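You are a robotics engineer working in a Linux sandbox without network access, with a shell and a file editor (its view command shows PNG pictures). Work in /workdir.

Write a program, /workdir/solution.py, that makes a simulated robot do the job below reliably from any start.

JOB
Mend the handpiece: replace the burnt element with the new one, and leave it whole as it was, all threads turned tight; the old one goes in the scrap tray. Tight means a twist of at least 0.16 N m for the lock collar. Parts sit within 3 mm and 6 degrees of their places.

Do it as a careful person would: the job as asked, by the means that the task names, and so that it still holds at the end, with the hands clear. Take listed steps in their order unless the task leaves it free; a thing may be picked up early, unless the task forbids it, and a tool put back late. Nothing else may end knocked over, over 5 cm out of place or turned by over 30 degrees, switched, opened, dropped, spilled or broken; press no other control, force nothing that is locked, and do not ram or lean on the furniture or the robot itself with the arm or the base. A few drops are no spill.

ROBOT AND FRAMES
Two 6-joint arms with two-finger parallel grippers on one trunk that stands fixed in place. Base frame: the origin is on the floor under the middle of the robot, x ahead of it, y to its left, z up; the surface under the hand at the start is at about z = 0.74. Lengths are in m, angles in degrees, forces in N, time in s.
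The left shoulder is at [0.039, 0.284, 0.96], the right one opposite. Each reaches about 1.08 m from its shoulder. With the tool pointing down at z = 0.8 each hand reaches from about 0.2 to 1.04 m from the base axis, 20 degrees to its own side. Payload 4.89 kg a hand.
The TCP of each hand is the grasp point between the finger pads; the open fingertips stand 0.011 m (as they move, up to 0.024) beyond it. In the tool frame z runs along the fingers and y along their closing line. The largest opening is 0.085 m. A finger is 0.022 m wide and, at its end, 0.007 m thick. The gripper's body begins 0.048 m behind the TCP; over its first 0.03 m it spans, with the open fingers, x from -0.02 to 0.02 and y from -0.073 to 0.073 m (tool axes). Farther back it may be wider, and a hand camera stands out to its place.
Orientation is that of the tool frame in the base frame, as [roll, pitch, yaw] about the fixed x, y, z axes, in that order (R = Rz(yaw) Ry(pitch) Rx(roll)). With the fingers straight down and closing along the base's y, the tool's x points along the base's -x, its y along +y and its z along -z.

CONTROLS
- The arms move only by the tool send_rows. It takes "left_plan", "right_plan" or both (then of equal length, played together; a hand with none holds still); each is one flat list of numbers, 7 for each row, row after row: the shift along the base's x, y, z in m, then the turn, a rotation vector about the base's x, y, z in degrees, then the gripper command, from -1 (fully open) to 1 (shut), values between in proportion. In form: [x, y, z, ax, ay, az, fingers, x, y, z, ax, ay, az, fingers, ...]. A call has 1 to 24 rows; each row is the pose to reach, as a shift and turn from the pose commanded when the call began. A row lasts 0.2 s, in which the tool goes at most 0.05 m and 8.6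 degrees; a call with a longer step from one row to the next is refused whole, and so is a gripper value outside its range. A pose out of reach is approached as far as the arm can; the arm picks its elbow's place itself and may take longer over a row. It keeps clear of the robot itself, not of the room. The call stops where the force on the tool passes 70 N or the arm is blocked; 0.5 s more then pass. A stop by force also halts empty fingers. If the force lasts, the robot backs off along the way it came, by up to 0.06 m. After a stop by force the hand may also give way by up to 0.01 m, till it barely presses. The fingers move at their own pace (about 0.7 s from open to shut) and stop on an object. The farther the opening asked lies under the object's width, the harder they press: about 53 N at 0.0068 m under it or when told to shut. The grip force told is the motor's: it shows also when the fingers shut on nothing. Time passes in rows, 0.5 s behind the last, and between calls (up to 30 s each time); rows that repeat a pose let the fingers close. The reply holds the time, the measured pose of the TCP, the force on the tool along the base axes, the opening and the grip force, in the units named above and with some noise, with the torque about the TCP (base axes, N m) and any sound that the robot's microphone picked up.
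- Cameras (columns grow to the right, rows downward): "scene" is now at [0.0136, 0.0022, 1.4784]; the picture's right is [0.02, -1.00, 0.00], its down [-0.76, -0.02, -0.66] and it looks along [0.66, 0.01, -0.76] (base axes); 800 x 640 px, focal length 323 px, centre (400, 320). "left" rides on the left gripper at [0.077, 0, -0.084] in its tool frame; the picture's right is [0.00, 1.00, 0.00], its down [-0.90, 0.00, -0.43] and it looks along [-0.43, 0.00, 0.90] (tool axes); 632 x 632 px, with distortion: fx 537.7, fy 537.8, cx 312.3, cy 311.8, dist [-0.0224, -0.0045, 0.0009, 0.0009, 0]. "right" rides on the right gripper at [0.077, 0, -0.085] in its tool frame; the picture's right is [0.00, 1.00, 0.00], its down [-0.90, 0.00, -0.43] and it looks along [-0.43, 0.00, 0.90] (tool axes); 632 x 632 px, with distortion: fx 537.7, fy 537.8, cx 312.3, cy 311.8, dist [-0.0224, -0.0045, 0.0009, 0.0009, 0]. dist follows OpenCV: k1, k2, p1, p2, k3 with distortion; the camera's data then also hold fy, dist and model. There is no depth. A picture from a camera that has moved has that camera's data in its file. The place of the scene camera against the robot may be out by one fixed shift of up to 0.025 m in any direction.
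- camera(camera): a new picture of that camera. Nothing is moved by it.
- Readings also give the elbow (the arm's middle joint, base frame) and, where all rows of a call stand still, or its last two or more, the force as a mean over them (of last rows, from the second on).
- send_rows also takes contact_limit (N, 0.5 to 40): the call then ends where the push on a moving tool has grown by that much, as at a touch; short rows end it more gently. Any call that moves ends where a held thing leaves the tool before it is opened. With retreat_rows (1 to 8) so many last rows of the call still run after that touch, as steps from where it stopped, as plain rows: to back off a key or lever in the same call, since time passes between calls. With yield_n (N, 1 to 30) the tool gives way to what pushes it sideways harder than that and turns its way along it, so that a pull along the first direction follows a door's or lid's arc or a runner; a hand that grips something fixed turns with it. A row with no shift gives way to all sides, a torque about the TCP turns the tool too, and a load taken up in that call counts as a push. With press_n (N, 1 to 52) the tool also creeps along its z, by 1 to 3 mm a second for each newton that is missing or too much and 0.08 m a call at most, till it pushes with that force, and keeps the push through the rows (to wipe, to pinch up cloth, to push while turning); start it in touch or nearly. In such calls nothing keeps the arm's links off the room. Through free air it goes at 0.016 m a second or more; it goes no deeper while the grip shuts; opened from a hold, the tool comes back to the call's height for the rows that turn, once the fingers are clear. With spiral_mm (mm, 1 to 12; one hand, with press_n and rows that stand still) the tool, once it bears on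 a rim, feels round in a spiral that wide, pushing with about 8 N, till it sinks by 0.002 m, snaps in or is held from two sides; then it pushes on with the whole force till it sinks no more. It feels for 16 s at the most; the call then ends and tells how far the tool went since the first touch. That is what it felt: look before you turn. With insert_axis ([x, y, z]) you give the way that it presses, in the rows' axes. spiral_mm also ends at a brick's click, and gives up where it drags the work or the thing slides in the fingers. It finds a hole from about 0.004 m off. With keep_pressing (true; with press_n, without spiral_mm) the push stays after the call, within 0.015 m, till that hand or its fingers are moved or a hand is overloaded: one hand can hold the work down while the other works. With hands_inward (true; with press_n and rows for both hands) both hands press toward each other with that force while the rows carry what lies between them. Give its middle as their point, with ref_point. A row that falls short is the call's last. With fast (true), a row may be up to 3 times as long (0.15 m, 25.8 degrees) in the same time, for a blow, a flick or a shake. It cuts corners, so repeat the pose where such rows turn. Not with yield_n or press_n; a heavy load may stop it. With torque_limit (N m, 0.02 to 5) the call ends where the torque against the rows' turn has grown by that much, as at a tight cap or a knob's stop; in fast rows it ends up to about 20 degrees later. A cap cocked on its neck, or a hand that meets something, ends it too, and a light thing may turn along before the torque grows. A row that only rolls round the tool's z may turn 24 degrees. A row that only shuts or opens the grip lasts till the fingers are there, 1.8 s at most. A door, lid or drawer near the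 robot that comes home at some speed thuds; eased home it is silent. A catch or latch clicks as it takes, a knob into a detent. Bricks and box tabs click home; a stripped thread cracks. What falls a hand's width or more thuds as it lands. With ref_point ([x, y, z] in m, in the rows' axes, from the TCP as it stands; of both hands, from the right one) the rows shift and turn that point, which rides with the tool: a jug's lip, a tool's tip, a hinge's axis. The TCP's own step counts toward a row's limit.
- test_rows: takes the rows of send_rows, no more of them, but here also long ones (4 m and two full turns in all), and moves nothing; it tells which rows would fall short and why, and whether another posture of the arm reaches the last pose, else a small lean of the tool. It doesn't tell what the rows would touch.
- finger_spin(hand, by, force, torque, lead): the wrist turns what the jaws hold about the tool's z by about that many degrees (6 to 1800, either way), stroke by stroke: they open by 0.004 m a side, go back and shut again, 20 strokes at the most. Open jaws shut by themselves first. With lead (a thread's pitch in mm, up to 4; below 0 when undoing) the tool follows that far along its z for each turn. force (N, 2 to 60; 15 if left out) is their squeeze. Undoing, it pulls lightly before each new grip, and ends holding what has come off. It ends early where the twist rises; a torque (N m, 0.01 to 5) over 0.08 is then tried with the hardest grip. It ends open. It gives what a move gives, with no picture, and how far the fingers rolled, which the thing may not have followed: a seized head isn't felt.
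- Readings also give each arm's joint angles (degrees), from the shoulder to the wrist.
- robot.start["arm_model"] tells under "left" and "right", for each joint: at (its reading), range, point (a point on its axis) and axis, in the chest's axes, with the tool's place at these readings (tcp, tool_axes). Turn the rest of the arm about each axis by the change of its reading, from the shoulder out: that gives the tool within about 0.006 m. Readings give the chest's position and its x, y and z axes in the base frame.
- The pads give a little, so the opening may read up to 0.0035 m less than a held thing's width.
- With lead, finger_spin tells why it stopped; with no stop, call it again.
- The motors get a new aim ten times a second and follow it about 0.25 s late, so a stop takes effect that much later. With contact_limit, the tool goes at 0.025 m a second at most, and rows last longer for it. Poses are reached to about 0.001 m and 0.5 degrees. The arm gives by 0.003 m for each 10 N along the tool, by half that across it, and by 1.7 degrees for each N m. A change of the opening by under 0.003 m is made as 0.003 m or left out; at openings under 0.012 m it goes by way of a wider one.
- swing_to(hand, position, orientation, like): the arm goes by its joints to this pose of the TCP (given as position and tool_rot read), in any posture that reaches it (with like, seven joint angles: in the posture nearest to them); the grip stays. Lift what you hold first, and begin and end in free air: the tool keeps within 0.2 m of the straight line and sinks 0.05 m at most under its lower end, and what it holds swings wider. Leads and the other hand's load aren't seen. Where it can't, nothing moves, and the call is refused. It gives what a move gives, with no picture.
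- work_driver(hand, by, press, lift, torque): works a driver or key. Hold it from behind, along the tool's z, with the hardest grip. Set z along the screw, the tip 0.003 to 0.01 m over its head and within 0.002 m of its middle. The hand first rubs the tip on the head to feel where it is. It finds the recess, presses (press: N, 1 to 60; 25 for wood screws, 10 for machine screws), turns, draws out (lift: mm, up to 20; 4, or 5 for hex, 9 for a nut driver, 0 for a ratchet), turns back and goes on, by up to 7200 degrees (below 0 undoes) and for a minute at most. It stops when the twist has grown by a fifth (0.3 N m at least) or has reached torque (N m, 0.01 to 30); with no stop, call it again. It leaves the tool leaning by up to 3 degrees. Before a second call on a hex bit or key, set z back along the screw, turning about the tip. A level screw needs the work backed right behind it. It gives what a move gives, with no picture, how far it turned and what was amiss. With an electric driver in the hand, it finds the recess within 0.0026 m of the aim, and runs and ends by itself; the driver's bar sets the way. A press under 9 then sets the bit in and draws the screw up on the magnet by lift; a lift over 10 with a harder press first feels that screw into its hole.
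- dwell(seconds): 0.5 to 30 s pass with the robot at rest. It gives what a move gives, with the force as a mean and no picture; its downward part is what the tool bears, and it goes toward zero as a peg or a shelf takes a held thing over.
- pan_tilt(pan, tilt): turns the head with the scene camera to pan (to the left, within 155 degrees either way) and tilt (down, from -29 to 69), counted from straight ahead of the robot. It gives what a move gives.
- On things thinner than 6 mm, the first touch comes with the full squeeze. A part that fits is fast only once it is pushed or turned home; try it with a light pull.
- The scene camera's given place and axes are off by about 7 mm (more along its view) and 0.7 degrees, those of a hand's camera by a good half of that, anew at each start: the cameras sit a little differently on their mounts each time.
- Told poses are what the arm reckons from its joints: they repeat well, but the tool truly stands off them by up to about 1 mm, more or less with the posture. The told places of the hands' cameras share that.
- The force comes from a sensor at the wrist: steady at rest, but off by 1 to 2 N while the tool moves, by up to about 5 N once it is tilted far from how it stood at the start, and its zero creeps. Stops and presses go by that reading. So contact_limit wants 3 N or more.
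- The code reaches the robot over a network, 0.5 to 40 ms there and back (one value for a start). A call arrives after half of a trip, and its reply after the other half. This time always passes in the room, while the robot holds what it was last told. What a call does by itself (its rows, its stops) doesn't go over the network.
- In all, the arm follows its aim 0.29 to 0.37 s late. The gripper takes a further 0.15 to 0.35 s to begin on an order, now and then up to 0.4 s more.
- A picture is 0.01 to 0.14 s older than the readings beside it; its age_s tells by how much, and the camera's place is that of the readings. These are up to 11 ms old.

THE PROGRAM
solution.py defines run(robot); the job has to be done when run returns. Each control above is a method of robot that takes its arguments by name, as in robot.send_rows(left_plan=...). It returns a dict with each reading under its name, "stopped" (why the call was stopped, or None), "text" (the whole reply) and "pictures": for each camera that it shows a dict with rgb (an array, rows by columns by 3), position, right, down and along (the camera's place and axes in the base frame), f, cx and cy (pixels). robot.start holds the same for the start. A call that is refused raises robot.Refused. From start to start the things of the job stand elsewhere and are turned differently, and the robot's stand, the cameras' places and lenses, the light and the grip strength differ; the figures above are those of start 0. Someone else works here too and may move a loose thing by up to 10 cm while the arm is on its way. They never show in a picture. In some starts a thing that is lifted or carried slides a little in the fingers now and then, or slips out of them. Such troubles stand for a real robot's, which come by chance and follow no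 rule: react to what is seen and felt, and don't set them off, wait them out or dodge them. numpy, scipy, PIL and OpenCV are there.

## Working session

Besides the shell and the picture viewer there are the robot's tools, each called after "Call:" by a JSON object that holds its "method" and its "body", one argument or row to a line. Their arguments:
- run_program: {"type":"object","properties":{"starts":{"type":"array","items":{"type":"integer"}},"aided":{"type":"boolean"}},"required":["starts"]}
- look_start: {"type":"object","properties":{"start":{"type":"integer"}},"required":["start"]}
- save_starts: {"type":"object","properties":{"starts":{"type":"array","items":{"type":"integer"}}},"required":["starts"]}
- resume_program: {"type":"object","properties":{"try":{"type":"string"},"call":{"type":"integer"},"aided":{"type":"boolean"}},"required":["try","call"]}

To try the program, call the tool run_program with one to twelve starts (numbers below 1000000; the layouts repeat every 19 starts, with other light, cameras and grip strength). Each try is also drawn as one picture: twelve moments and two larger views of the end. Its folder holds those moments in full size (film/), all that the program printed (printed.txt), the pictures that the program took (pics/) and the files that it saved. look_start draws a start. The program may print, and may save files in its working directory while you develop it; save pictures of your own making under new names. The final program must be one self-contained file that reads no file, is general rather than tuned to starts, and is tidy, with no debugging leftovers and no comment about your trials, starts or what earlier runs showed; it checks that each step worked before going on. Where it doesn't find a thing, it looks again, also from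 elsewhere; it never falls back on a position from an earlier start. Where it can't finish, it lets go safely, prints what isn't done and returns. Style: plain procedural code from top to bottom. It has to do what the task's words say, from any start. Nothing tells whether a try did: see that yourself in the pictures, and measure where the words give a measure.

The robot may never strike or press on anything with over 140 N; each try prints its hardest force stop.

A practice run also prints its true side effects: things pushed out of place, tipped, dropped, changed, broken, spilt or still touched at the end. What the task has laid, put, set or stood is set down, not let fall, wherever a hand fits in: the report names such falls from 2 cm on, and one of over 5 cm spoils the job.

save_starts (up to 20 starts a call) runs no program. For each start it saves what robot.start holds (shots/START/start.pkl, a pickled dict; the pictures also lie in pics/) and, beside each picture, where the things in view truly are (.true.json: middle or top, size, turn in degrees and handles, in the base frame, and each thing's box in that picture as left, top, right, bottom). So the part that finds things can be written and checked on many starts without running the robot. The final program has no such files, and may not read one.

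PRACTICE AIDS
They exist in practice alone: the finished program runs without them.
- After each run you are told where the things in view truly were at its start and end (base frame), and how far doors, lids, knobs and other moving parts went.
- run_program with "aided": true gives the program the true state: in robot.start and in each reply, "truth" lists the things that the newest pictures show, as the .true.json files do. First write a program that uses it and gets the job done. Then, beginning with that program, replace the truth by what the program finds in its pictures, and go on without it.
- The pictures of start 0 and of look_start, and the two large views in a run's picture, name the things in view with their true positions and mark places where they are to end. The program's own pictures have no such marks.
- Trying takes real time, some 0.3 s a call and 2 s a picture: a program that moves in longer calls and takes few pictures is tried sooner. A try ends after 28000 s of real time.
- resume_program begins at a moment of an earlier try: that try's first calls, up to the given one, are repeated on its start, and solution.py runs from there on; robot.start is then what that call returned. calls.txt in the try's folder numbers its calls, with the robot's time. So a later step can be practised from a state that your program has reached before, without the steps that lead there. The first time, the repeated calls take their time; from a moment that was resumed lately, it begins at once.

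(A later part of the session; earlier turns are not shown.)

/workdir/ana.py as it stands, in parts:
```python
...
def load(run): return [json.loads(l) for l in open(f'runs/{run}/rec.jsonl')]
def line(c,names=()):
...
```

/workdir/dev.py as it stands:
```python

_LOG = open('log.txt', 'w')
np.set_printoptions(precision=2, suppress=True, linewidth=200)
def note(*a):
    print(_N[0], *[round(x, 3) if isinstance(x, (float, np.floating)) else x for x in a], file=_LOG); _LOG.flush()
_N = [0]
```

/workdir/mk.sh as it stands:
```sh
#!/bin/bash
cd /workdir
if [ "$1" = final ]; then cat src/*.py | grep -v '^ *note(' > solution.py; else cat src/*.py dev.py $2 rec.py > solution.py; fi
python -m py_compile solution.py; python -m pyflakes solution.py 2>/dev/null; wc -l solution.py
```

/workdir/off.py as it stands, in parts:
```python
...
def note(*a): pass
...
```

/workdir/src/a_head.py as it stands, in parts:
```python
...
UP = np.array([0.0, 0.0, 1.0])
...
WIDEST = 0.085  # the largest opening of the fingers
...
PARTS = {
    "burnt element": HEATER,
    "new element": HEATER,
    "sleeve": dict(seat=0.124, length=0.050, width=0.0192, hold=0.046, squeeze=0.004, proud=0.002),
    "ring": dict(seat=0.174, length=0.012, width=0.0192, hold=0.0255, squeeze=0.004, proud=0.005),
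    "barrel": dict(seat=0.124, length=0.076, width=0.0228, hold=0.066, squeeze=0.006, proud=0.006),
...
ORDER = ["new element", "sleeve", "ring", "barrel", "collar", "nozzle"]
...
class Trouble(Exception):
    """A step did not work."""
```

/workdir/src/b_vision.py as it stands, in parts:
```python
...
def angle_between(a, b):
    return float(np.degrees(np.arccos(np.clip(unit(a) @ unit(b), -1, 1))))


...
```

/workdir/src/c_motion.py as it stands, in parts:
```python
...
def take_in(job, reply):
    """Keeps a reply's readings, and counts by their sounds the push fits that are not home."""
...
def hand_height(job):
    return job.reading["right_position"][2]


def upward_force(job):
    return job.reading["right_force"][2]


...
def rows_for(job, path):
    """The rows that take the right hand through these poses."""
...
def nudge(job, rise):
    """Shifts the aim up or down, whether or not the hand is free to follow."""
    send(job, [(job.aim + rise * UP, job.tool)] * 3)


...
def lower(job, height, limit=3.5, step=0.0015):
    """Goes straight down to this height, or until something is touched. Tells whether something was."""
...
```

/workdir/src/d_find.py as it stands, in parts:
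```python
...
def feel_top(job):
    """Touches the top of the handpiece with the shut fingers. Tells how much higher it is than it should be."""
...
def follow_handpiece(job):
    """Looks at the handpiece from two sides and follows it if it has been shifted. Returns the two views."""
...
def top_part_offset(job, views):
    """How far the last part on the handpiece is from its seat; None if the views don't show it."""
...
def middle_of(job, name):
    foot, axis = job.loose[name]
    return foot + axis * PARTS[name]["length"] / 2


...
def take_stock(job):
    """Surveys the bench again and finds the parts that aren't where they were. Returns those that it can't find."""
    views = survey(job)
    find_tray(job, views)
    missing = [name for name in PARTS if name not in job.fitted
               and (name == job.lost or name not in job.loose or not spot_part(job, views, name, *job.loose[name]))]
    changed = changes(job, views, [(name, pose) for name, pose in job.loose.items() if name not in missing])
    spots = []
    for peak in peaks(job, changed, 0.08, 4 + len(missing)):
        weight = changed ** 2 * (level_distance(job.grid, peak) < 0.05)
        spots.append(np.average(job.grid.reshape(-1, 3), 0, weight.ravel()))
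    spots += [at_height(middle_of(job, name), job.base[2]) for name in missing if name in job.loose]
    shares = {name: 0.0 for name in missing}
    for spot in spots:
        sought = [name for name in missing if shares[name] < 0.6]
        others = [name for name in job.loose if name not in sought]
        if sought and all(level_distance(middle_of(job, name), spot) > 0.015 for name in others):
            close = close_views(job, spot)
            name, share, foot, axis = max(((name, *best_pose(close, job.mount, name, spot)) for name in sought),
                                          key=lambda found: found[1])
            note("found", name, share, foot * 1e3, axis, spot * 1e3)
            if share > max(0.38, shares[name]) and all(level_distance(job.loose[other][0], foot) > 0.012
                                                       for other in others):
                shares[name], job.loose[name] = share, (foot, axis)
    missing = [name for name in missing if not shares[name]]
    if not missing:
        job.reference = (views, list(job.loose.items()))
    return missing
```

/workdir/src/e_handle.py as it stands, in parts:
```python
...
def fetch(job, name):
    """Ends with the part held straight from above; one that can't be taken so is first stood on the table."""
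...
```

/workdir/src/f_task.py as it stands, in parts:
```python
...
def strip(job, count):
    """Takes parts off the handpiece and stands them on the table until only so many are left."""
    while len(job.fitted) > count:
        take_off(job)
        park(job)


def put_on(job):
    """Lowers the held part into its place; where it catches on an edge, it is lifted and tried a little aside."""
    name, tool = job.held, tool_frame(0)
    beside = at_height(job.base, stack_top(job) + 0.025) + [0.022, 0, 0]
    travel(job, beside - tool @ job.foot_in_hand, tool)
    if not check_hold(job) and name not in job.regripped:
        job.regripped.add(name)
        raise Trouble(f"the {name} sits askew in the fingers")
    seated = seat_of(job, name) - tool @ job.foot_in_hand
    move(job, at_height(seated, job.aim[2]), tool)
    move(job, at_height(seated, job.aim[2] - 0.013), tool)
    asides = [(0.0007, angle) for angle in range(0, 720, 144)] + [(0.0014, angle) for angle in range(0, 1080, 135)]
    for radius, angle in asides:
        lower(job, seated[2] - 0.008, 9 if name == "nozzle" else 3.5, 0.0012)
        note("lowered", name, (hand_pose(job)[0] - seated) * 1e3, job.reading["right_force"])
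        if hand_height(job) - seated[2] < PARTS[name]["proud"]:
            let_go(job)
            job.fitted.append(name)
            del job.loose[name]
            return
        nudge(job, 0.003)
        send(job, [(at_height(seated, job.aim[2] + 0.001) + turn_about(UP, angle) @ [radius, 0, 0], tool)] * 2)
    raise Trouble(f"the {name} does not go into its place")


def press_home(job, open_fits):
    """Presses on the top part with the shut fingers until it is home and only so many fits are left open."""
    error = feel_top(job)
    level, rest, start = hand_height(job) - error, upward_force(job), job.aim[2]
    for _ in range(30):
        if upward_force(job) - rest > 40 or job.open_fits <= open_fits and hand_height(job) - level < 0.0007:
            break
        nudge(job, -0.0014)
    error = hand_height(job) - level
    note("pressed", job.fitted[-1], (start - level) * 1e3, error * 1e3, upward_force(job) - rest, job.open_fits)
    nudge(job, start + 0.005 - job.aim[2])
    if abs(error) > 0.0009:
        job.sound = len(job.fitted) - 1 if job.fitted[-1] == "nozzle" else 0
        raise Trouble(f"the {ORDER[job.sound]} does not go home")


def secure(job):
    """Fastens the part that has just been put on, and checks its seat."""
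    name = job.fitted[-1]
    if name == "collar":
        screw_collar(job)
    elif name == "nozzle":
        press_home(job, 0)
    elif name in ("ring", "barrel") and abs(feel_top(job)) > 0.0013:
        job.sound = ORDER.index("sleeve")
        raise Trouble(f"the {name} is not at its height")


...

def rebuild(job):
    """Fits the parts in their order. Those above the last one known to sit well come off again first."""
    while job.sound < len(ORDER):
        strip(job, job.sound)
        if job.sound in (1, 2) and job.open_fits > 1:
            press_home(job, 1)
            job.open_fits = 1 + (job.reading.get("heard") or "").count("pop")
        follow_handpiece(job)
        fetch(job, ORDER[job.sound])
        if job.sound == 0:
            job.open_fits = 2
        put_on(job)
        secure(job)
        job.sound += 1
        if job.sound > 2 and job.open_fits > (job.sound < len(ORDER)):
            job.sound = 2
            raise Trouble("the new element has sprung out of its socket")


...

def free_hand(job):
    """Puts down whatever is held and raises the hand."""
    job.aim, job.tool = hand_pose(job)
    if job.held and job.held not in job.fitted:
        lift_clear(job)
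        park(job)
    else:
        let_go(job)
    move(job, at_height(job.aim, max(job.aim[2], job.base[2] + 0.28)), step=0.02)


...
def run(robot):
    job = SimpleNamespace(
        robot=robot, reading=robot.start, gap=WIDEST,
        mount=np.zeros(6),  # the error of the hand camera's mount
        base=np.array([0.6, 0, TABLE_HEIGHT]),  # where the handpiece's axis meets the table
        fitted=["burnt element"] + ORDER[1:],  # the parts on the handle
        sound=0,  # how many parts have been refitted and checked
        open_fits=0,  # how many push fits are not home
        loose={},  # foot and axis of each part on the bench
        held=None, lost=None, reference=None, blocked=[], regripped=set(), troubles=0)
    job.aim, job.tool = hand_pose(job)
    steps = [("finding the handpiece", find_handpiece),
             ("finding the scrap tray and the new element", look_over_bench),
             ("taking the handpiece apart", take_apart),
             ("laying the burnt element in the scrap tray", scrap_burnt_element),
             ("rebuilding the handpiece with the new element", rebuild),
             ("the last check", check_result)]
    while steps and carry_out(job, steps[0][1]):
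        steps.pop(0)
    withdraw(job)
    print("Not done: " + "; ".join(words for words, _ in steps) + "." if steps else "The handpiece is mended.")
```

View /workdir/v/a.png

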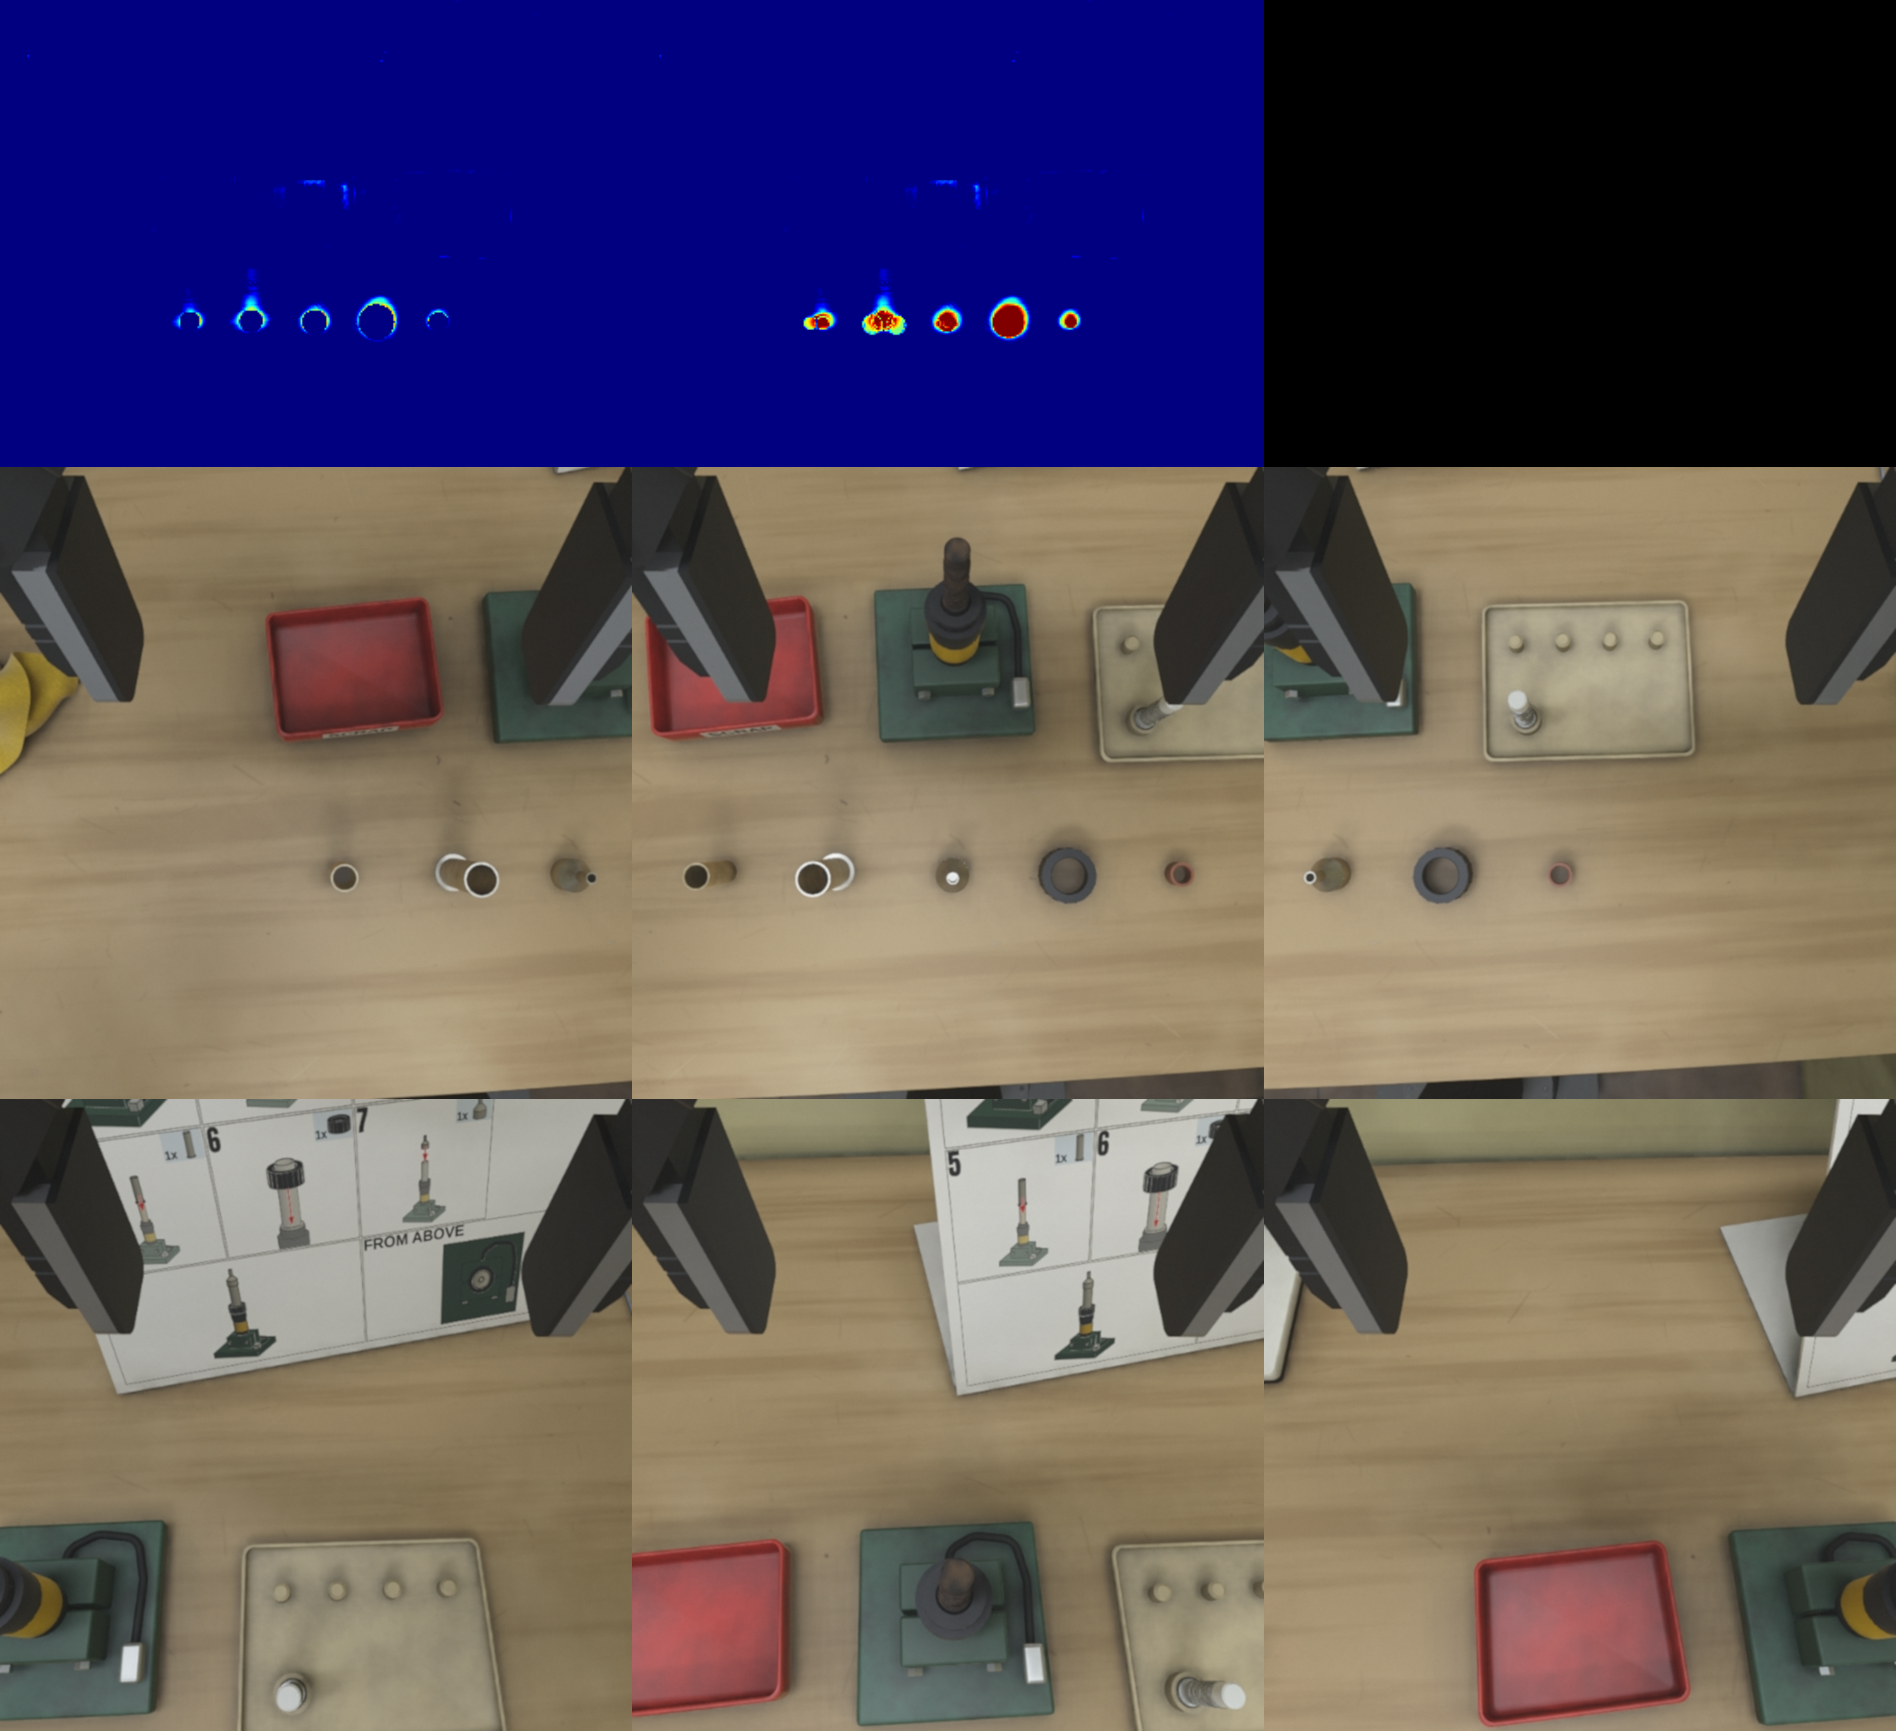

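```bash
cd /workdir && python - <<'E'
s=open('src/f_task.py').read()
def rep(a,b):
    global s
    assert s.count(a)==1,a
    s=s.replace(a,b)
rep('''        lower(job, seated[2] - 0.008, 9 if name == "nozzle" else 3.5, 0.0012)
''','''        if not lower(job, seated[2] - 0.01, 9 if name == "nozzle" else 3.5, 0.0012):
            raise Trouble(f"the {name} meets no seat")
''')
rep(s[s.index('def press_home'):s.index('def secure')],'''def unlatched(job):
    """How many push fits on the handpiece have not been heard to snap home."""
    return job.open_fits - (not job.fitted) - ("nozzle" not in job.fitted)


def press_home(job):
    """Presses on the top of the handpiece with the shut fingers. Tells whether it is then at its proper height."""
    error = feel_top(job)
    level, rest, start = hand_height(job) - error, upward_force(job), job.aim[2]
    for _ in range(30):
        if upward_force(job) - rest > 40 or unlatched(job) <= 0 and hand_height(job) - level < 0.0007:
            break
        nudge(job, -0.0014)
    error = hand_height(job) - level
    note("pressed", job.fitted[-1], (start - level) * 1e3, error * 1e3, upward_force(job) - rest, job.open_fits)
    nudge(job, start + 0.005 - job.aim[2])
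    return abs(error) < 0.0009


def latch_element(job):
    if not press_home(job):
        job.sound = 0
        raise Trouble("the new element does not go home")
    job.open_fits -= unlatched(job)


''')
rep('''        press_home(job, 0)
    elif''','''        offset = top_part_offset(job, follow_handpiece(job)) if press_home(job) else None
        if offset is None or np.linalg.norm(offset) > 0.0023:
            raise Trouble("the nozzle does not sit in its place")
    elif''')
rep(s[s.index('def rebuild'):s.index('def free_hand')],'''def rebuild(job):
    """Fits the parts in their order. Those above the last one known to sit well come off again first."""
    while job.sound < len(ORDER):
        strip(job, job.sound)
        if job.sound == 1 or job.sound == 2 and unlatched(job) > 0:
            latch_element(job)
        follow_handpiece(job)
        fetch(job, ORDER[job.sound])
        put_on(job)
        secure(job)
        job.sound += 1
        if job.sound > 2 and unlatched(job) > 0:
            job.sound = 2
            raise Trouble("the new element has sprung out of its socket")


''')
rep('("the last check", check_result)','("the last look at the scrap tray", scrap_burnt_element)')
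s=s.replace('job.sound','job.checked').replace('sound=0,','checked=0,')
open('src/f_task.py','w').write(s)
s=open('src/d_find.py').read().replace('job.sound','job.checked').replace("changed, 0.08, 4 +","changed, 0.12, 4 +"); open('src/d_find.py','w').write(s)
E
cat > x3.py <<'E'

PATIENCE = 14
_send = send; _grip = grip; _D = {'d': 0, 'plan': None}
_DROPS = 3; _FAR = 0.3
def grip(job, name, foot, axis=UP):
    _D['d'] = 0
    return _grip(job, name, foot, axis)
def send(job, path, **limits):
    if _D['plan'] is None:
        rng = np.random.default_rng(int(abs(sum(job.robot.start['right_position']) * 1e4) + job.robot.start['pictures']['scene']['rgb'][:40, :40].sum()))
        keys = [(n, 0) for n in ['burnt element'] + ORDER[1:]] + [(n, 1) for n in ORDER]
        _D['plan'] = {keys[i]: rng.uniform(0.02, 0.1) if rng.random() < 0.6 else rng.uniform(0.1, _FAR) for i in rng.choice(len(keys), _DROPS, replace=False)}
        note('PLAN', _D['plan'])
    key = (job.held, int('burnt element' not in job.fitted and job.held != 'burnt element'))
    if job.held and not limits and job.held not in job.fitted and key in _D['plan']:
        last = job.aim
        for i, (p, _) in enumerate(path):
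            _D['d'] += np.linalg.norm(p - last); last = p
            if _D['d'] > _D['plan'][key]:
                del _D['plan'][key]
                path = (path + path[-1:] * 3)[:i + 3]
                rows = np.reshape(rows_for(job, path), (-1, 7)); rows[max(0, i - 1):, 6] = 1 - 2 * (PARTS[job.held]['width'] + 0.004) / WIDEST
                take_in(job, job.robot.send_rows(right_plan=rows.ravel().tolist())); job.aim, job.tool = path[-1]
                note('DROP', key, (p - job.base) * 1e3)
                return _send(job, [(job.aim, job.tool)] * 4)
    return _send(job, path, **limits)
_take_stock = take_stock
_TN = {'nozzle': 'air nozzle', 'collar': 'lock collar', 'barrel': 'steel barrel', 'ring': 'guide ring', 'sleeve': 'mica sleeve'}
def take_stock(job):
    out = _take_stock(job)
    if job.lost:
        t = job.robot.truth.get(_TN.get(job.lost, job.lost), {})
        note('STOCK', job.lost, 'missing', out, 'true', (np.array(t.get('centre', job.base)) - job.base) * 1e3, t.get('tilt'), 'believed', *(((middle_of(job, job.lost) - job.base) * 1e3, round(angle_between(UP, job.loose[job.lost][1]))) if job.lost in job.loose else ()))
    return out
E
./mk.sh dev x3.py
```

```text
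1406 solution.py
```

Call:
{"method": "run_program", "body": {
  "starts": [21,22,23,24,25,26,27,28],
  "aided": true
}}

```text
start 21: the program ran to its end; ended at 2970 s after 1717 calls; force stops 0; side effects: none; picture: runs/023_start21/film.png
truly, at the start (base frame, m): steel barrel middle [0.569, -0.097, 0.902], turned -87.0 degrees; new element middle [0.565, -0.231, 0.779], turned -105.0 degrees; lock collar middle [0.569, -0.097, 0.865], turned -87.0 degrees; air nozzle middle [0.569, -0.097, 0.948], turned -87.0 degrees; scrap tray top [0.534, 0.094, 0.744], turned -67.0 degrees; clamped handle middle [0.569, -0.097, 0.802], turned -87.0 degrees; scrap tray middle [0.534, 0.094, 0.754], turned -67.0 degrees; spares tray middle [0.583, -0.287, 0.75], turned -105.0 degrees
truly, at the end (base frame, m): steel barrel middle [0.569, -0.096, 0.902], turned 21.0 degrees; lock collar middle [0.569, -0.097, 0.865], turned 38.0 degrees; air nozzle middle [0.569, -0.096, 0.948], turned -86.0 degrees; burnt element middle [0.53, 0.098, 0.752], turned -60.0 degrees; scrap tray top [0.534, 0.094, 0.744], turned -67.0 degrees; clamped handle middle [0.569, -0.097, 0.802], turned -87.0 degrees; spares tray middle [0.583, -0.287, 0.75], turned -105.0 degrees
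Trouble: the barrel is not in the fingers.
Trouble: the sleeve is not in the fingers.
Trouble: the ring is not in the fingers.
Trouble: the barrel can't be stood upright.
Trouble: the barrel can't be stood upright.
Trouble: the barrel can't be stood upright.
Trouble: the barrel can't be stood upright.
Trouble: the barrel is not in the fingers.
The handpiece is mended.

start 22: the program ran to its end; ended at 1420 s after 857 calls; force stops 0; side effects: none; picture: runs/023_start22/film.png
truly, at the start (base frame, m): steel barrel middle [0.582, -0.091, 0.902], turned -84.0 degrees; new element middle [0.567, -0.248, 0.779], turned -114.0 degrees; lock collar middle [0.582, -0.091, 0.865], turned -84.0 degrees; air nozzle middle [0.582, -0.091, 0.948], turned -84.0 degrees; scrap tray top [0.57, 0.11, 0.744], turned -86.0 degrees; spares tray middle [0.576, -0.307, 0.75], turned -114.0 degrees; clamped handle middle [0.582, -0.091, 0.802], turned -84.0 degrees; handpiece leaflet middle [0.902, -0.248, 0.873], turned -80.0 degrees; scrap tray middle [0.57, 0.11, 0.754], turned -86.0 degrees
truly, at the end (base frame, m): steel barrel middle [0.582, -0.091, 0.902], turned -76.0 degrees; lock collar middle [0.582, -0.091, 0.865], turned -100.0 degrees; air nozzle middle [0.582, -0.091, 0.948], turned -84.0 degrees; burnt element middle [0.568, 0.102, 0.751], turned 90.0 degrees; scrap tray top [0.57, 0.11, 0.744], turned -86.0 degrees; clamped handle middle [0.582, -0.091, 0.802], turned -84.0 degrees; spares tray middle [0.576, -0.307, 0.75], turned -114.0 degrees
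Trouble: the collar is not in the fingers.
Trouble: the barrel is not in the fingers.
Trouble: the ring is not in the fingers.
The handpiece is mended.

start 23: the program ran to its end; ended at 920 s after 623 calls; force stops 0; side effects: none; picture: runs/023_start23/film.png
truly, at the start (base frame, m): steel barrel middle [0.566, -0.125, 0.902], turned -89.0 degrees; new element middle [0.563, -0.286, 0.779], turned -105.0 degrees; lock collar middle [0.566, -0.125, 0.865], turned -89.0 degrees; air nozzle middle [0.566, -0.125, 0.948], turned -89.0 degrees; scrap tray top [0.546, 0.088, 0.744], turned -104.0 degrees; clamped handle middle [0.566, -0.125, 0.802], turned -89.0 degrees; spares tray middle [0.581, -0.343, 0.75], turned -105.0 degrees
truly, at the end (base frame, m): guide ring middle [0.566, -0.125, 0.92], turned -89.0 degrees; steel barrel middle [0.566, -0.125, 0.902], turned -89.0 degrees; new element middle [0.563, -0.286, 0.779], turned -105.0 degrees; lock collar middle [0.145, -0.162, 0.055], turned 33.0 degrees; air nozzle middle [0.387, -0.145, 0.76], turned -77.0 degrees; burnt element middle [0.566, -0.125, 0.889], turned -89.0 degrees; scrap tray top [0.546, 0.088, 0.744], turned -104.0 degrees; clamped handle middle [0.566, -0.125, 0.802], turned -89.0 degrees; spares tray middle [0.581, -0.343, 0.75], turned -105.0 degrees
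Trouble: the collar is not in the fingers.
Trouble: the collar is not in the fingers.
Trouble: the collar is not in the fingers.
Trouble: the collar is not in the fingers.
Trouble: the collar is not in the fingers.
Trouble: the collar is not in the fingers.
Trouble: the collar is not in the fingers.
Trouble: the collar is not in the fingers.
Trouble: the collar is not in the fingers.
Trouble: the collar is not in the fingers.
Trouble: the collar is not in the fingers.
Trouble: the collar is not in the fingers.
Trouble: the collar is not in the fingers.
Trouble: the collar is not in the fingers.
Not done: taking the handpiece apart; laying the burnt element in the scrap tray; rebuilding the handpiece with the new element; the last look at the scrap tray.

start 24: the program ran to its end; ended at 1366 s after 958 calls; force stops 0; side effects: none; picture: runs/023_start24/film.png
truly, at the start (base frame, m): steel barrel middle [0.563, -0.035, 0.902], turned -86.0 degrees; new element middle [0.529, -0.198, 0.779], turned -68.0 degrees; lock collar middle [0.563, -0.035, 0.865], turned -86.0 degrees; air nozzle middle [0.563, -0.035, 0.948], turned -86.0 degrees; scrap tray top [0.564, 0.185, 0.744], turned -88.0 degrees; clamped handle middle [0.563, -0.035, 0.802], turned -86.0 degrees; spares tray middle [0.578, -0.233, 0.75], turned -68.0 degrees; scrap tray middle [0.564, 0.185, 0.754], turned -88.0 degrees
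truly, at the end (base frame, m): mica sleeve middle [0.387, 0.148, 0.765], turned -116.0 degrees; guide ring middle [0.401, -0.214, 0.746], turned -86.0 degrees; steel barrel middle [0.394, 0.058, 0.778], turned -82.0 degrees; new element middle [0.414, -0.124, 0.747], turned 167.0 degrees; lock collar middle [0.383, -0.122, 0.749], turned 34.0 degrees; air nozzle middle [0.393, -0.034, 0.76], turned -85.0 degrees; burnt element middle [0.563, 0.187, 0.752], turned 91.0 degrees; scrap tray top [0.564, 0.185, 0.744], turned -88.0 degrees; clamped handle middle [0.563, -0.035, 0.802], turned -86.0 degrees; spares tray middle [0.578, -0.233, 0.75], turned -68.0 degrees
Trouble: the barrel is not in the fingers.
Trouble: the new element is not in the fingers.
Trouble: something is in the way of the fingers at the new element.
Trouble: something is in the way of the fingers at the new element.
Trouble: something is in the way of the fingers at the new element.
Trouble: something is in the way of the fingers at the new element.
Trouble: something is in the way of the fingers at the new element.
Trouble: something is in the way of the fingers at the new element.
Trouble: something is in the way of the fingers at the new element.
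Trouble: something is in the way of the fingers at the new element.
Trouble: something is in the way of the fingers at the new element.
Trouble: something is in the way of the fingers at the new element.
Trouble: something is in the way of the fingers at the new element.
Trouble: something is in the way of the fingers at the new element.
Not done: rebuilding the handpiece with the new element; the last look at the scrap tray.

start 25: the program ran to its end; ended at 1430 s after 874 calls; force stops 0; side effects: heater old was dropped, not set down; picture: runs/023_start25/film.png
truly, at the start (base frame, m): steel barrel middle [0.571, -0.108, 0.902], turned -95.0 degrees; new element middle [0.566, -0.277, 0.779], turned -125.0 degrees; lock collar middle [0.571, -0.108, 0.865], turned -95.0 degrees; air nozzle middle [0.571, -0.108, 0.948], turned -95.0 degrees; scrap tray top [0.562, 0.092, 0.744], turned -107.0 degrees
truly, at the end (base frame, m): steel barrel middle [0.572, -0.108, 0.902], turned -96.0 degrees; lock collar middle [0.571, -0.108, 0.865], turned 32.0 degrees; air nozzle middle [0.572, -0.108, 0.949], turned -105.0 degrees; burnt element middle [0.554, 0.093, 0.752], turned -103.0 degrees; scrap tray top [0.562, 0.092, 0.744], turned -107.0 degrees; clamped handle middle [0.571, -0.108, 0.802], turned -95.0 degrees; spares tray middle [0.563, -0.337, 0.75], turned -125.0 degrees
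Trouble: the burnt element is not in the fingers.
Trouble: the sleeve is not in the fingers.
Trouble: the nozzle is not in the fingers.
The handpiece is mended.

start 26: the program ran to its end; ended at 1434 s after 911 calls; force stops 0; side effects: none; picture: runs/023_start26/film.png
truly, at the start (base frame, m): steel barrel middle [0.571, -0.133, 0.902], turned -87.0 degrees; new element middle [0.561, -0.291, 0.779], turned -74.0 degrees; lock collar middle [0.571, -0.133, 0.865], turned -87.0 degrees; air nozzle middle [0.571, -0.133, 0.948], turned -87.0 degrees; scrap tray top [0.558, 0.05, 0.744], turned -91.0 degrees; spares tray middle [0.606, -0.331, 0.75], turned -74.0 degrees; clamped handle middle [0.571, -0.133, 0.802], turned -87.0 degrees; scrap tray middle [0.558, 0.05, 0.754], turned -91.0 degrees; handpiece leaflet middle [0.891, -0.319, 0.873], turned -91.0 degrees
truly, at the end (base frame, m): steel barrel middle [0.571, -0.132, 0.902], turned -24.0 degrees; lock collar middle [0.571, -0.133, 0.865], turned 31.0 degrees; air nozzle middle [0.571, -0.132, 0.948], turned -82.0 degrees; burnt element middle [0.559, 0.057, 0.751], turned -90.0 degrees; scrap tray top [0.558, 0.05, 0.744], turned -91.0 degrees; clamped handle middle [0.571, -0.133, 0.802], turned -87.0 degrees; spares tray middle [0.606, -0.331, 0.75], turned -74.0 degrees
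Trouble: the nozzle is not in the fingers.
Trouble: the barrel is not in the fingers.
Trouble: the burnt element is not in the fingers.
Trouble: the collar is not in the fingers.
The handpiece is mended.

start 27: the program ran to its end; ended at 2996 s after 1801 calls; force stops 0; side effects: none; picture: runs/023_start27/film.png
truly, at the start (base frame, m): steel barrel middle [0.601, 0.062, 0.902], turned -83.0 degrees; new element middle [0.586, -0.112, 0.779], turned -107.0 degrees; lock collar middle [0.601, 0.062, 0.865], turned -83.0 degrees; air nozzle middle [0.601, 0.062, 0.948], turned -83.0 degrees; scrap tray top [0.577, 0.237, 0.744], turned -99.0 degrees; clamped handle middle [0.601, 0.062, 0.802], turned -83.0 degrees
truly, at the end (base frame, m): mica sleeve middle [0.601, 0.062, 0.889], turned -82.0 degrees; guide ring middle [0.601, 0.062, 0.92], turned -75.0 degrees; steel barrel middle [0.431, 0.193, 0.778], turned -72.0 degrees; new element middle [0.601, 0.062, 0.889], turned -106.0 degrees; lock collar middle [0.431, 0.108, 0.749], turned 39.0 degrees; air nozzle middle [0.457, 0.015, 0.751], turned -159.0 degrees; burnt element middle [0.575, 0.236, 0.752], turned 75.0 degrees; scrap tray top [0.577, 0.238, 0.744], turned -99.0 degrees; clamped handle middle [0.601, 0.062, 0.802], turned -83.0 degrees; spares tray middle [0.603, -0.169, 0.75], turned -107.0 degrees
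Trouble: the nozzle is not in the fingers.
Trouble: the ring is not in the fingers.
Trouble: the barrel is not in the fingers.
Trouble: the barrel is not in the fingers.
Trouble: the barrel is not in the fingers.
Trouble: the barrel is not in the fingers.
Trouble: the barrel is not in the fingers.
Trouble: the barrel is not in the fingers.
Trouble: the barrel is not in the fingers.
Trouble: the barrel is not in the fingers.
Trouble: the barrel is not in the fingers.
Trouble: the barrel is not in the fingers.
Trouble: the barrel is not in the fingers.
Trouble: the barrel is not in the fingers.
Not done: rebuilding the handpiece with the new element; the last look at the scrap tray.

start 28: the program ran to its end; ended at 2573 s after 1561 calls; force stops 0; side effects: none; picture: runs/023_start28/film.png
truly, at the start (base frame, m): steel barrel middle [0.558, -0.015, 0.902], turned -93.0 degrees; new element middle [0.504, -0.184, 0.779], turned -103.0 degrees; lock collar middle [0.558, -0.015, 0.865], turned -93.0 degrees; air nozzle middle [0.558, -0.015, 0.948], turned -93.0 degrees; scrap tray top [0.583, 0.201, 0.744], turned -108.0 degrees; scrap tray middle [0.583, 0.201, 0.754], turned -108.0 degrees; spares tray middle [0.523, -0.24, 0.75], turned -103.0 degrees
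truly, at the end (base frame, m): guide ring middle [0.558, -0.015, 0.92], turned -103.0 degrees; steel barrel middle [0.558, -0.015, 0.902], turned -105.0 degrees; new element middle [0.558, -0.015, 0.889], turned -104.0 degrees; lock collar middle [0.558, -0.015, 0.865], turned 27.0 degrees; air nozzle middle [0.385, -0.021, 0.751], turned -63.0 degrees; burnt element middle [0.582, 0.203, 0.752], turned 75.0 degrees; scrap tray top [0.583, 0.201, 0.744], turned -108.0 degrees; clamped handle middle [0.558, -0.015, 0.802], turned -93.0 degrees; spares tray middle [0.523, -0.24, 0.75], turned -103.0 degrees
Trouble: the ring is not in the fingers.
Trouble: the sleeve is not in the fingers.
Trouble: the sleeve is not in the fingers.
Trouble: the sleeve is not in the fingers.
Trouble: the barrel does not go into its place.
Trouble: the barrel can't be set down there.
Trouble: the barrel can't be set down there.
Trouble: the barrel can't be set down there.
Trouble: the barrel is not in the fingers.
Trouble: the new element has sprung out of its socket.
Trouble: the nozzle is not in the fingers.
Trouble: the nozzle is not where it was.
Trouble: the nozzle is not where it was.
Trouble: the nozzle is not where it was.
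Not done: rebuilding the handpiece with the new element; the last look at the scrap tray.
```

```bash
cd /workdir; for s in 21 22 23 24 25 26 27 28; do echo == $s; grep -E "DROP|STOCK" runs/023_start$s/log.txt | head -9 | cut -c1-150 | sed 's/  */ /g'; done
```

```text
== 21
172 DROP ('barrel', 0) [-24.34 13.26 276.75]
208 STOCK barrel missing [] true [-181.03 51.39 13.1 ] 92 believed [-180.57 51.47 12.95] 93
409 DROP ('sleeve', 1) [-105.92 -120.19 255.14]
445 STOCK sleeve missing [] true [-127.03 -167.61 10.1 ] 90 believed [-127.03 -167.14 9.64] 90
554 DROP ('ring', 1) [-145.98 124.85 234.42]
590 STOCK ring missing [] true [-135.03 117.39 6.1 ] 0 believed [-135.72 117.55 5.96] 0
1472 STOCK barrel missing [] true [-144.03 107.39 13.1 ] 92 believed [-143.38 107.66 12.93] 92
== 22
145 DROP ('collar', 0) [-24.2 -12.96 254.83]
182 STOCK collar missing [] true [-101.23 -2.72 20.9 ] 90 believed [-100.72 -2.79 21.98] 90
201 DROP ('barrel', 0) [ 0.11 -0.04 254.29]
222 STOCK barrel missing ['barrel'] true [ -0.23 0.28 161.9 ] 0 believed
271 DROP ('ring', 0) [-170.21 -92.51 205.32]
307 STOCK ring missing [] true [-159.23 -83.72 9.9 ] 90 believed [-158.69 -83.82 9.78] 90
== 23
144 DROP ('collar', 0) [-24.44 12.84 254.94]
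197 STOCK collar missing ['collar'] true [-421.48 -36.75 -684.7 ] 0 believed
232 STOCK collar missing ['collar'] true [-421.48 -36.75 -684.7 ] 0 believed
266 STOCK collar missing ['collar'] true [-421.48 -36.75 -684.7 ] 0 believed
300 STOCK collar missing ['collar'] true [-421.48 -36.75 -684.7 ] 0 believed
334 STOCK collar missing ['collar'] true [-421.48 -36.75 -684.7 ] 0 believed
368 STOCK collar missing ['collar'] true [-421.48 -36.75 -684.7 ] 0 believed
402 STOCK collar missing ['collar'] true [-421.48 -36.75 -684.7 ] 0 believed
436 STOCK collar missing ['collar'] true [-421.48 -36.75 -684.7 ] 0 believed
== 24
168 DROP ('barrel', 0) [ 0. 0.13 235.2 ]
204 STOCK barrel missing ['barrel'] true [ 0.32 -0.46 161.6 ] 0 believed
386 DROP ('new element', 1) [ -6.38 -81.84 209.48]
422 STOCK new element missing [] true [-148.68 -89.46 6.6 ] 91 believed [-148.69 -88.59 6.95] 91
== 25
275 DROP ('burnt element', 0) [ 2.57 196.89 210.15]
327 STOCK burnt element missing [] true [-17.78 201.4 12.1 ] 91 believed [-17.53 201.85 11.43] 91
424 DROP ('sleeve', 1) [-169.89 185.32 105.68]
476 STOCK sleeve missing [] true [-169.78 185.4 25.1 ] 0 believed [-170.2 185.85 25.11] 0
726 DROP ('nozzle', 1) [-170.25 -0.08 110.63]
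762 STOCK nozzle missing [] true [-169.78 -41.6 10.1 ] 110 believed [-169.58 -42.3 10.81] 108
== 26
85 DROP ('nozzle', 0) [-56.53 0.03 249.9 ]
121 STOCK nozzle missing [] true [-48.84 0.5 38.1 ] 0 believed [-48.51 0.46 37.5 ] 0
203 DROP ('barrel', 0) [-48.36 25.87 276.96]
255 STOCK barrel missing [] true [-310.84 228.5 13.1 ] 92 believed [-310.39 229.88 13.38] 92
352 DROP ('burnt element', 0) [-12.03 -0.08 239. ]
373 STOCK burnt element missing ['burnt element'] true [ 0.16 -0.5 150.1 ] 0 believed
707 STOCK collar missing [] true [-161.84 76.5 9.1 ] 0 believed [-161.48 75.95 9.38] 0
== 27
90 DROP ('nozzle', 0) [-28.21 -0.04 249.6 ]
128 STOCK nozzle missing [] true [-143.63 -47.44 11.1 ] 109 believed [-143.73 -47.1 10.77] 110
237 DROP ('ring', 0) [-43.09 -33.01 234.23]
275 STOCK ring missing [] true [-77.63 -50.44 6.1 ] 0 believed [-77.48 -50.01 6. ] 0
538 DROP ('barrel', 1) [-169.91 130.05 147.74]
656 STOCK barrel missing ['barrel'] true [-169.63 130.56 38.1 ] 0 believed [-169.91 130.03 37.8 ] 0
769 STOCK barrel missing ['barrel'] true [-169.63 130.56 38.1 ] 0 believed
882 STOCK barrel missing ['barrel'] true [-169.63 130.56 38.1 ] 0 believed
995 STOCK barrel missing ['barrel'] true [-169.63 130.56 38.1 ] 0 believed
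== 28
198 DROP ('ring', 0) [ -0.22 -0.05 234.6 ]
250 STOCK ring missing ['ring'] true [ 0.04 0.56 180.3 ] 0 believed
352 STOCK sleeve missing [] true [-175.96 183.56 25.3 ] 0 believed [-175.42 183.7 25.46] 0
499 DROP ('sleeve', 1) [-176.15 183.56 68.78]
551 STOCK sleeve missing [] true [-175.96 183.56 25.3 ] 0 believed [-176.32 182.83 25.21] 0
623 STOCK sleeve missing [] true [-159.96 150.56 10.3 ] 90 believed [-160.16 149.63 10.42] 91
923 STOCK barrel missing [] true [-154.96 153.56 13.3 ] 92 believed [-154.41 154.07 13.19] 92
1290 DROP ('nozzle', 1) [-115.35 0.01 250.86]
1326 STOCK nozzle missing [] true [-167.96 -19.44 10.3 ] 110 believed [-168.09 -20.04 10.69] 109
```

```bash
cd /workdir && cat > lg.sh <<'E'
#!/bin/bash
# lg.sh run from to [exclude regex]
awk -v a=$2 -v b=$3 '$1>=a && $1<=b' runs/$1/log.txt | grep -Ev "${4:-^\$}" | sed 's/  */ /g; s/\[ /[/g' | cut -c1-150
E
chmod +x lg.sh; ./lg.sh 023_start21 630 790 'peak|tray'; python - <<'E'
from ana import *
for run,n,nm in (('023_start21',1472,'barrel'),('023_start26',707,'collar'),('023_start28',352,'sleeve'),('023_start28',623,'sleeve'),('023_start28',923,'barrel')):
    L=load(run); k=max(int(l.split()[0]) for l in open(f'runs/{run}/log.txt') if 'TROUBLE' in l and int(l.split()[0])<n)
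    print(run)
    for c in L[k-2:k+1]: print(line(c,[nm])[:330])
E
```

```text
639 follow 3 [0.02 -0.03 0. ] 0.875
654 spot barrel 0.73 [351.87 -35.03 754.56] [0.97 -0.25 -0.04]
655 choice 10.264 -14.754 -15.0
661 grip barrel 22.9 22.5 [-0.9, 1.3, 0.6]
663 choice 0.001 -15.0 -12.717
668 set barrel 0.011
686 spot barrel 0.705 [363.56 10.34 754.96] [0.96 -0.27 -0.04]
687 choice 9.85 -15.64 0.0
693 grip barrel 22.3 21.9 [-0.4, 1.4, 1.0]
695 choice 0.001 -15.0 2.6
700 set barrel 0.257
718 spot barrel 0.739 [364.77 11.21 754.52] [0.96 -0.26 -0.04]
719 choice 9.848 -15.375 0.0
725 grip barrel 22.3 22.5 [-0.3, 1.2, 1.5]
727 choice 0.001 -15.0 2.423
732 set barrel -0.812
750 spot barrel 0.725 [362.43 3.79 754.15] [0.97 -0.26 -0.04]
751 choice 9.846 -14.833 0.0
757 grip barrel 22.9 22.3 [-0.3, 0.8, 0.7]
759 choice 0.0 -15.0 2.221
764 set barrel -0.404
782 spot barrel 0.744 [364.61 14.83 754.51] [0.96 -0.28 -0.05]
783 choice 9.841 -16.386 -14.999
789 grip barrel 22.3 20.7 [-0.8, 0.7, 0.8]
023_start21
1435 send_r r5(0.0,0.0,30.0|0) t2464 [0.4006,-0.0046,0.7955] [179.9,0.0,150.2] F[-0.7,1.3,0.2] Tz-0.04 o22.0 g21  <barr [0.4,-0.004,0.782] y-117.0 t92>
1436 test_r r18(-1.2,0.6,-27.2|-0) every row is in reach <barr [0.4,-0.004,0.782] y-117.0 t92>
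1437 send_r r7(0.0,0.0,179.3|0) t2466 [0.4003,-0.0047,0.961] [180.0,0.1,150.2] F[-0.6,1.1,0.9] Tz-0.06 o17.0 g0 heard: thud stopped in row 6: the held thing left the tool <barr [0.425,0.01,0.753] y86.0 t92>
023_start26
670 send_r r9(0.0,0.0,-18.1|0) conta=4 t1039 [0.4009,-0.1327,0.7761] [179.9,0.3,-179.9] F[0.1,-0.3,0.1] Tz-0.01 o53.2 g0  <coll [0.409,-0.056,0.749] y32.0 t0>
671 send_r r8(0.0,0.0,-6.0|0) conta=4 t1041 [0.401,-0.1329,0.7702] [179.9,0.2,-179.9] F[-0.1,0.0,0.0] Tz-0.01 o53.2 g0  <coll [0.409,-0.056,0.749] y32.0 t0>
672 send_r r6(0.0,0.0,0.0|0) t1043 [0.401,-0.1329,0.7702] [179.9,0.2,-179.9] F[0.0,-0.2,-0.1] Tz-0.01 o29.2 g0  <coll [0.409,-0.056,0.749] y32.0 t0>
023_start28
299 send_r r2(0.0,0.0,13.1|0) t473 [0.5576,-0.0159,0.9951] [180.0,-0.3,-179.9] F[0.0,1.1,0.0] Tz0.0 o19.1 g24  <slee [0.558,-0.016,0.974] y-93.0 t0>
300 send_r r10(-177.6,182.9,-0.1|-30) t475 [0.3801,0.1674,0.9947] [179.8,0.2,150.0] F[-0.2,0.6,-0.5] Tz0.01 o19.1 g23  <slee [0.381,0.167,0.974] y-123.0 t0>
301 send_r r7(0.0,-0.1,-173.9|-0) t477 [0.3804,0.1672,0.8205] [179.9,0.2,150.1] F[0.4,1.1,0.6] Tz0.02 o14.0 g0 stopped in row 7: the held thing left the tool <slee [0.381,0.166,0.766] y-135.0 t5>
023_start28
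586 send_r r6(0.0,0.0,0.0|0) t902 [0.3818,0.1675,0.7858] [179.8,-0.1,149.8] F[-0.1,1.5,0.7] Tz0.02 o18.4 g20  <slee [0.382,0.167,0.765] y-135.0 t0>
587 send_r r5(0.0,0.0,30.0|0) t904 [0.3813,0.1669,0.8154] [179.8,-0.1,149.8] F[-0.2,1.0,0.1] Tz-0.02 o18.4 g20  <slee [0.381,0.167,0.795] y-135.0 t0>
588 send_r r7(0.0,0.0,179.0|0) t905 [0.3812,0.1669,0.9943] [-179.9,0.2,149.8] F[-0.3,0.8,0.8] Tz0.01 o15.5 g0 heard: thud stopped in row 7: the held thing left the tool <slee [0.398,0.134,0.75] y-152.0 t90>
023_start28
838 send_r r7(-0.0,-0.1,-176.1|-0) t1324 [0.3877,0.0769,0.8399] [-180.0,0.0,-179.8] F[-1.0,1.4,0.2] Tz0.01 o22.3 g30  <barr [0.387,0.077,0.792] y-103.0 t0>
839 send_r r24(0.0,0.0,-26.4|0) conta=3 t1328 [0.3883,0.0775,0.8259] [-180.0,0.0,-179.8] F[-0.3,1.9,1.1] Tz0.01 o22.3 g30 stopped in row 15: touch <barr [0.387,0.077,0.778] y-103.0 t0>
840 send_r r19(0.0,0.0,177.5|0) t1332 [0.3875,0.0768,1.0031] [179.9,0.0,-179.8] F[0.0,2.1,0.2] Tz0.01 o15.5 g0 heard: thud stopped in row 19: the held thing left the tool <barr [0.395,0.106,0.789] y-105.0 t42>
```

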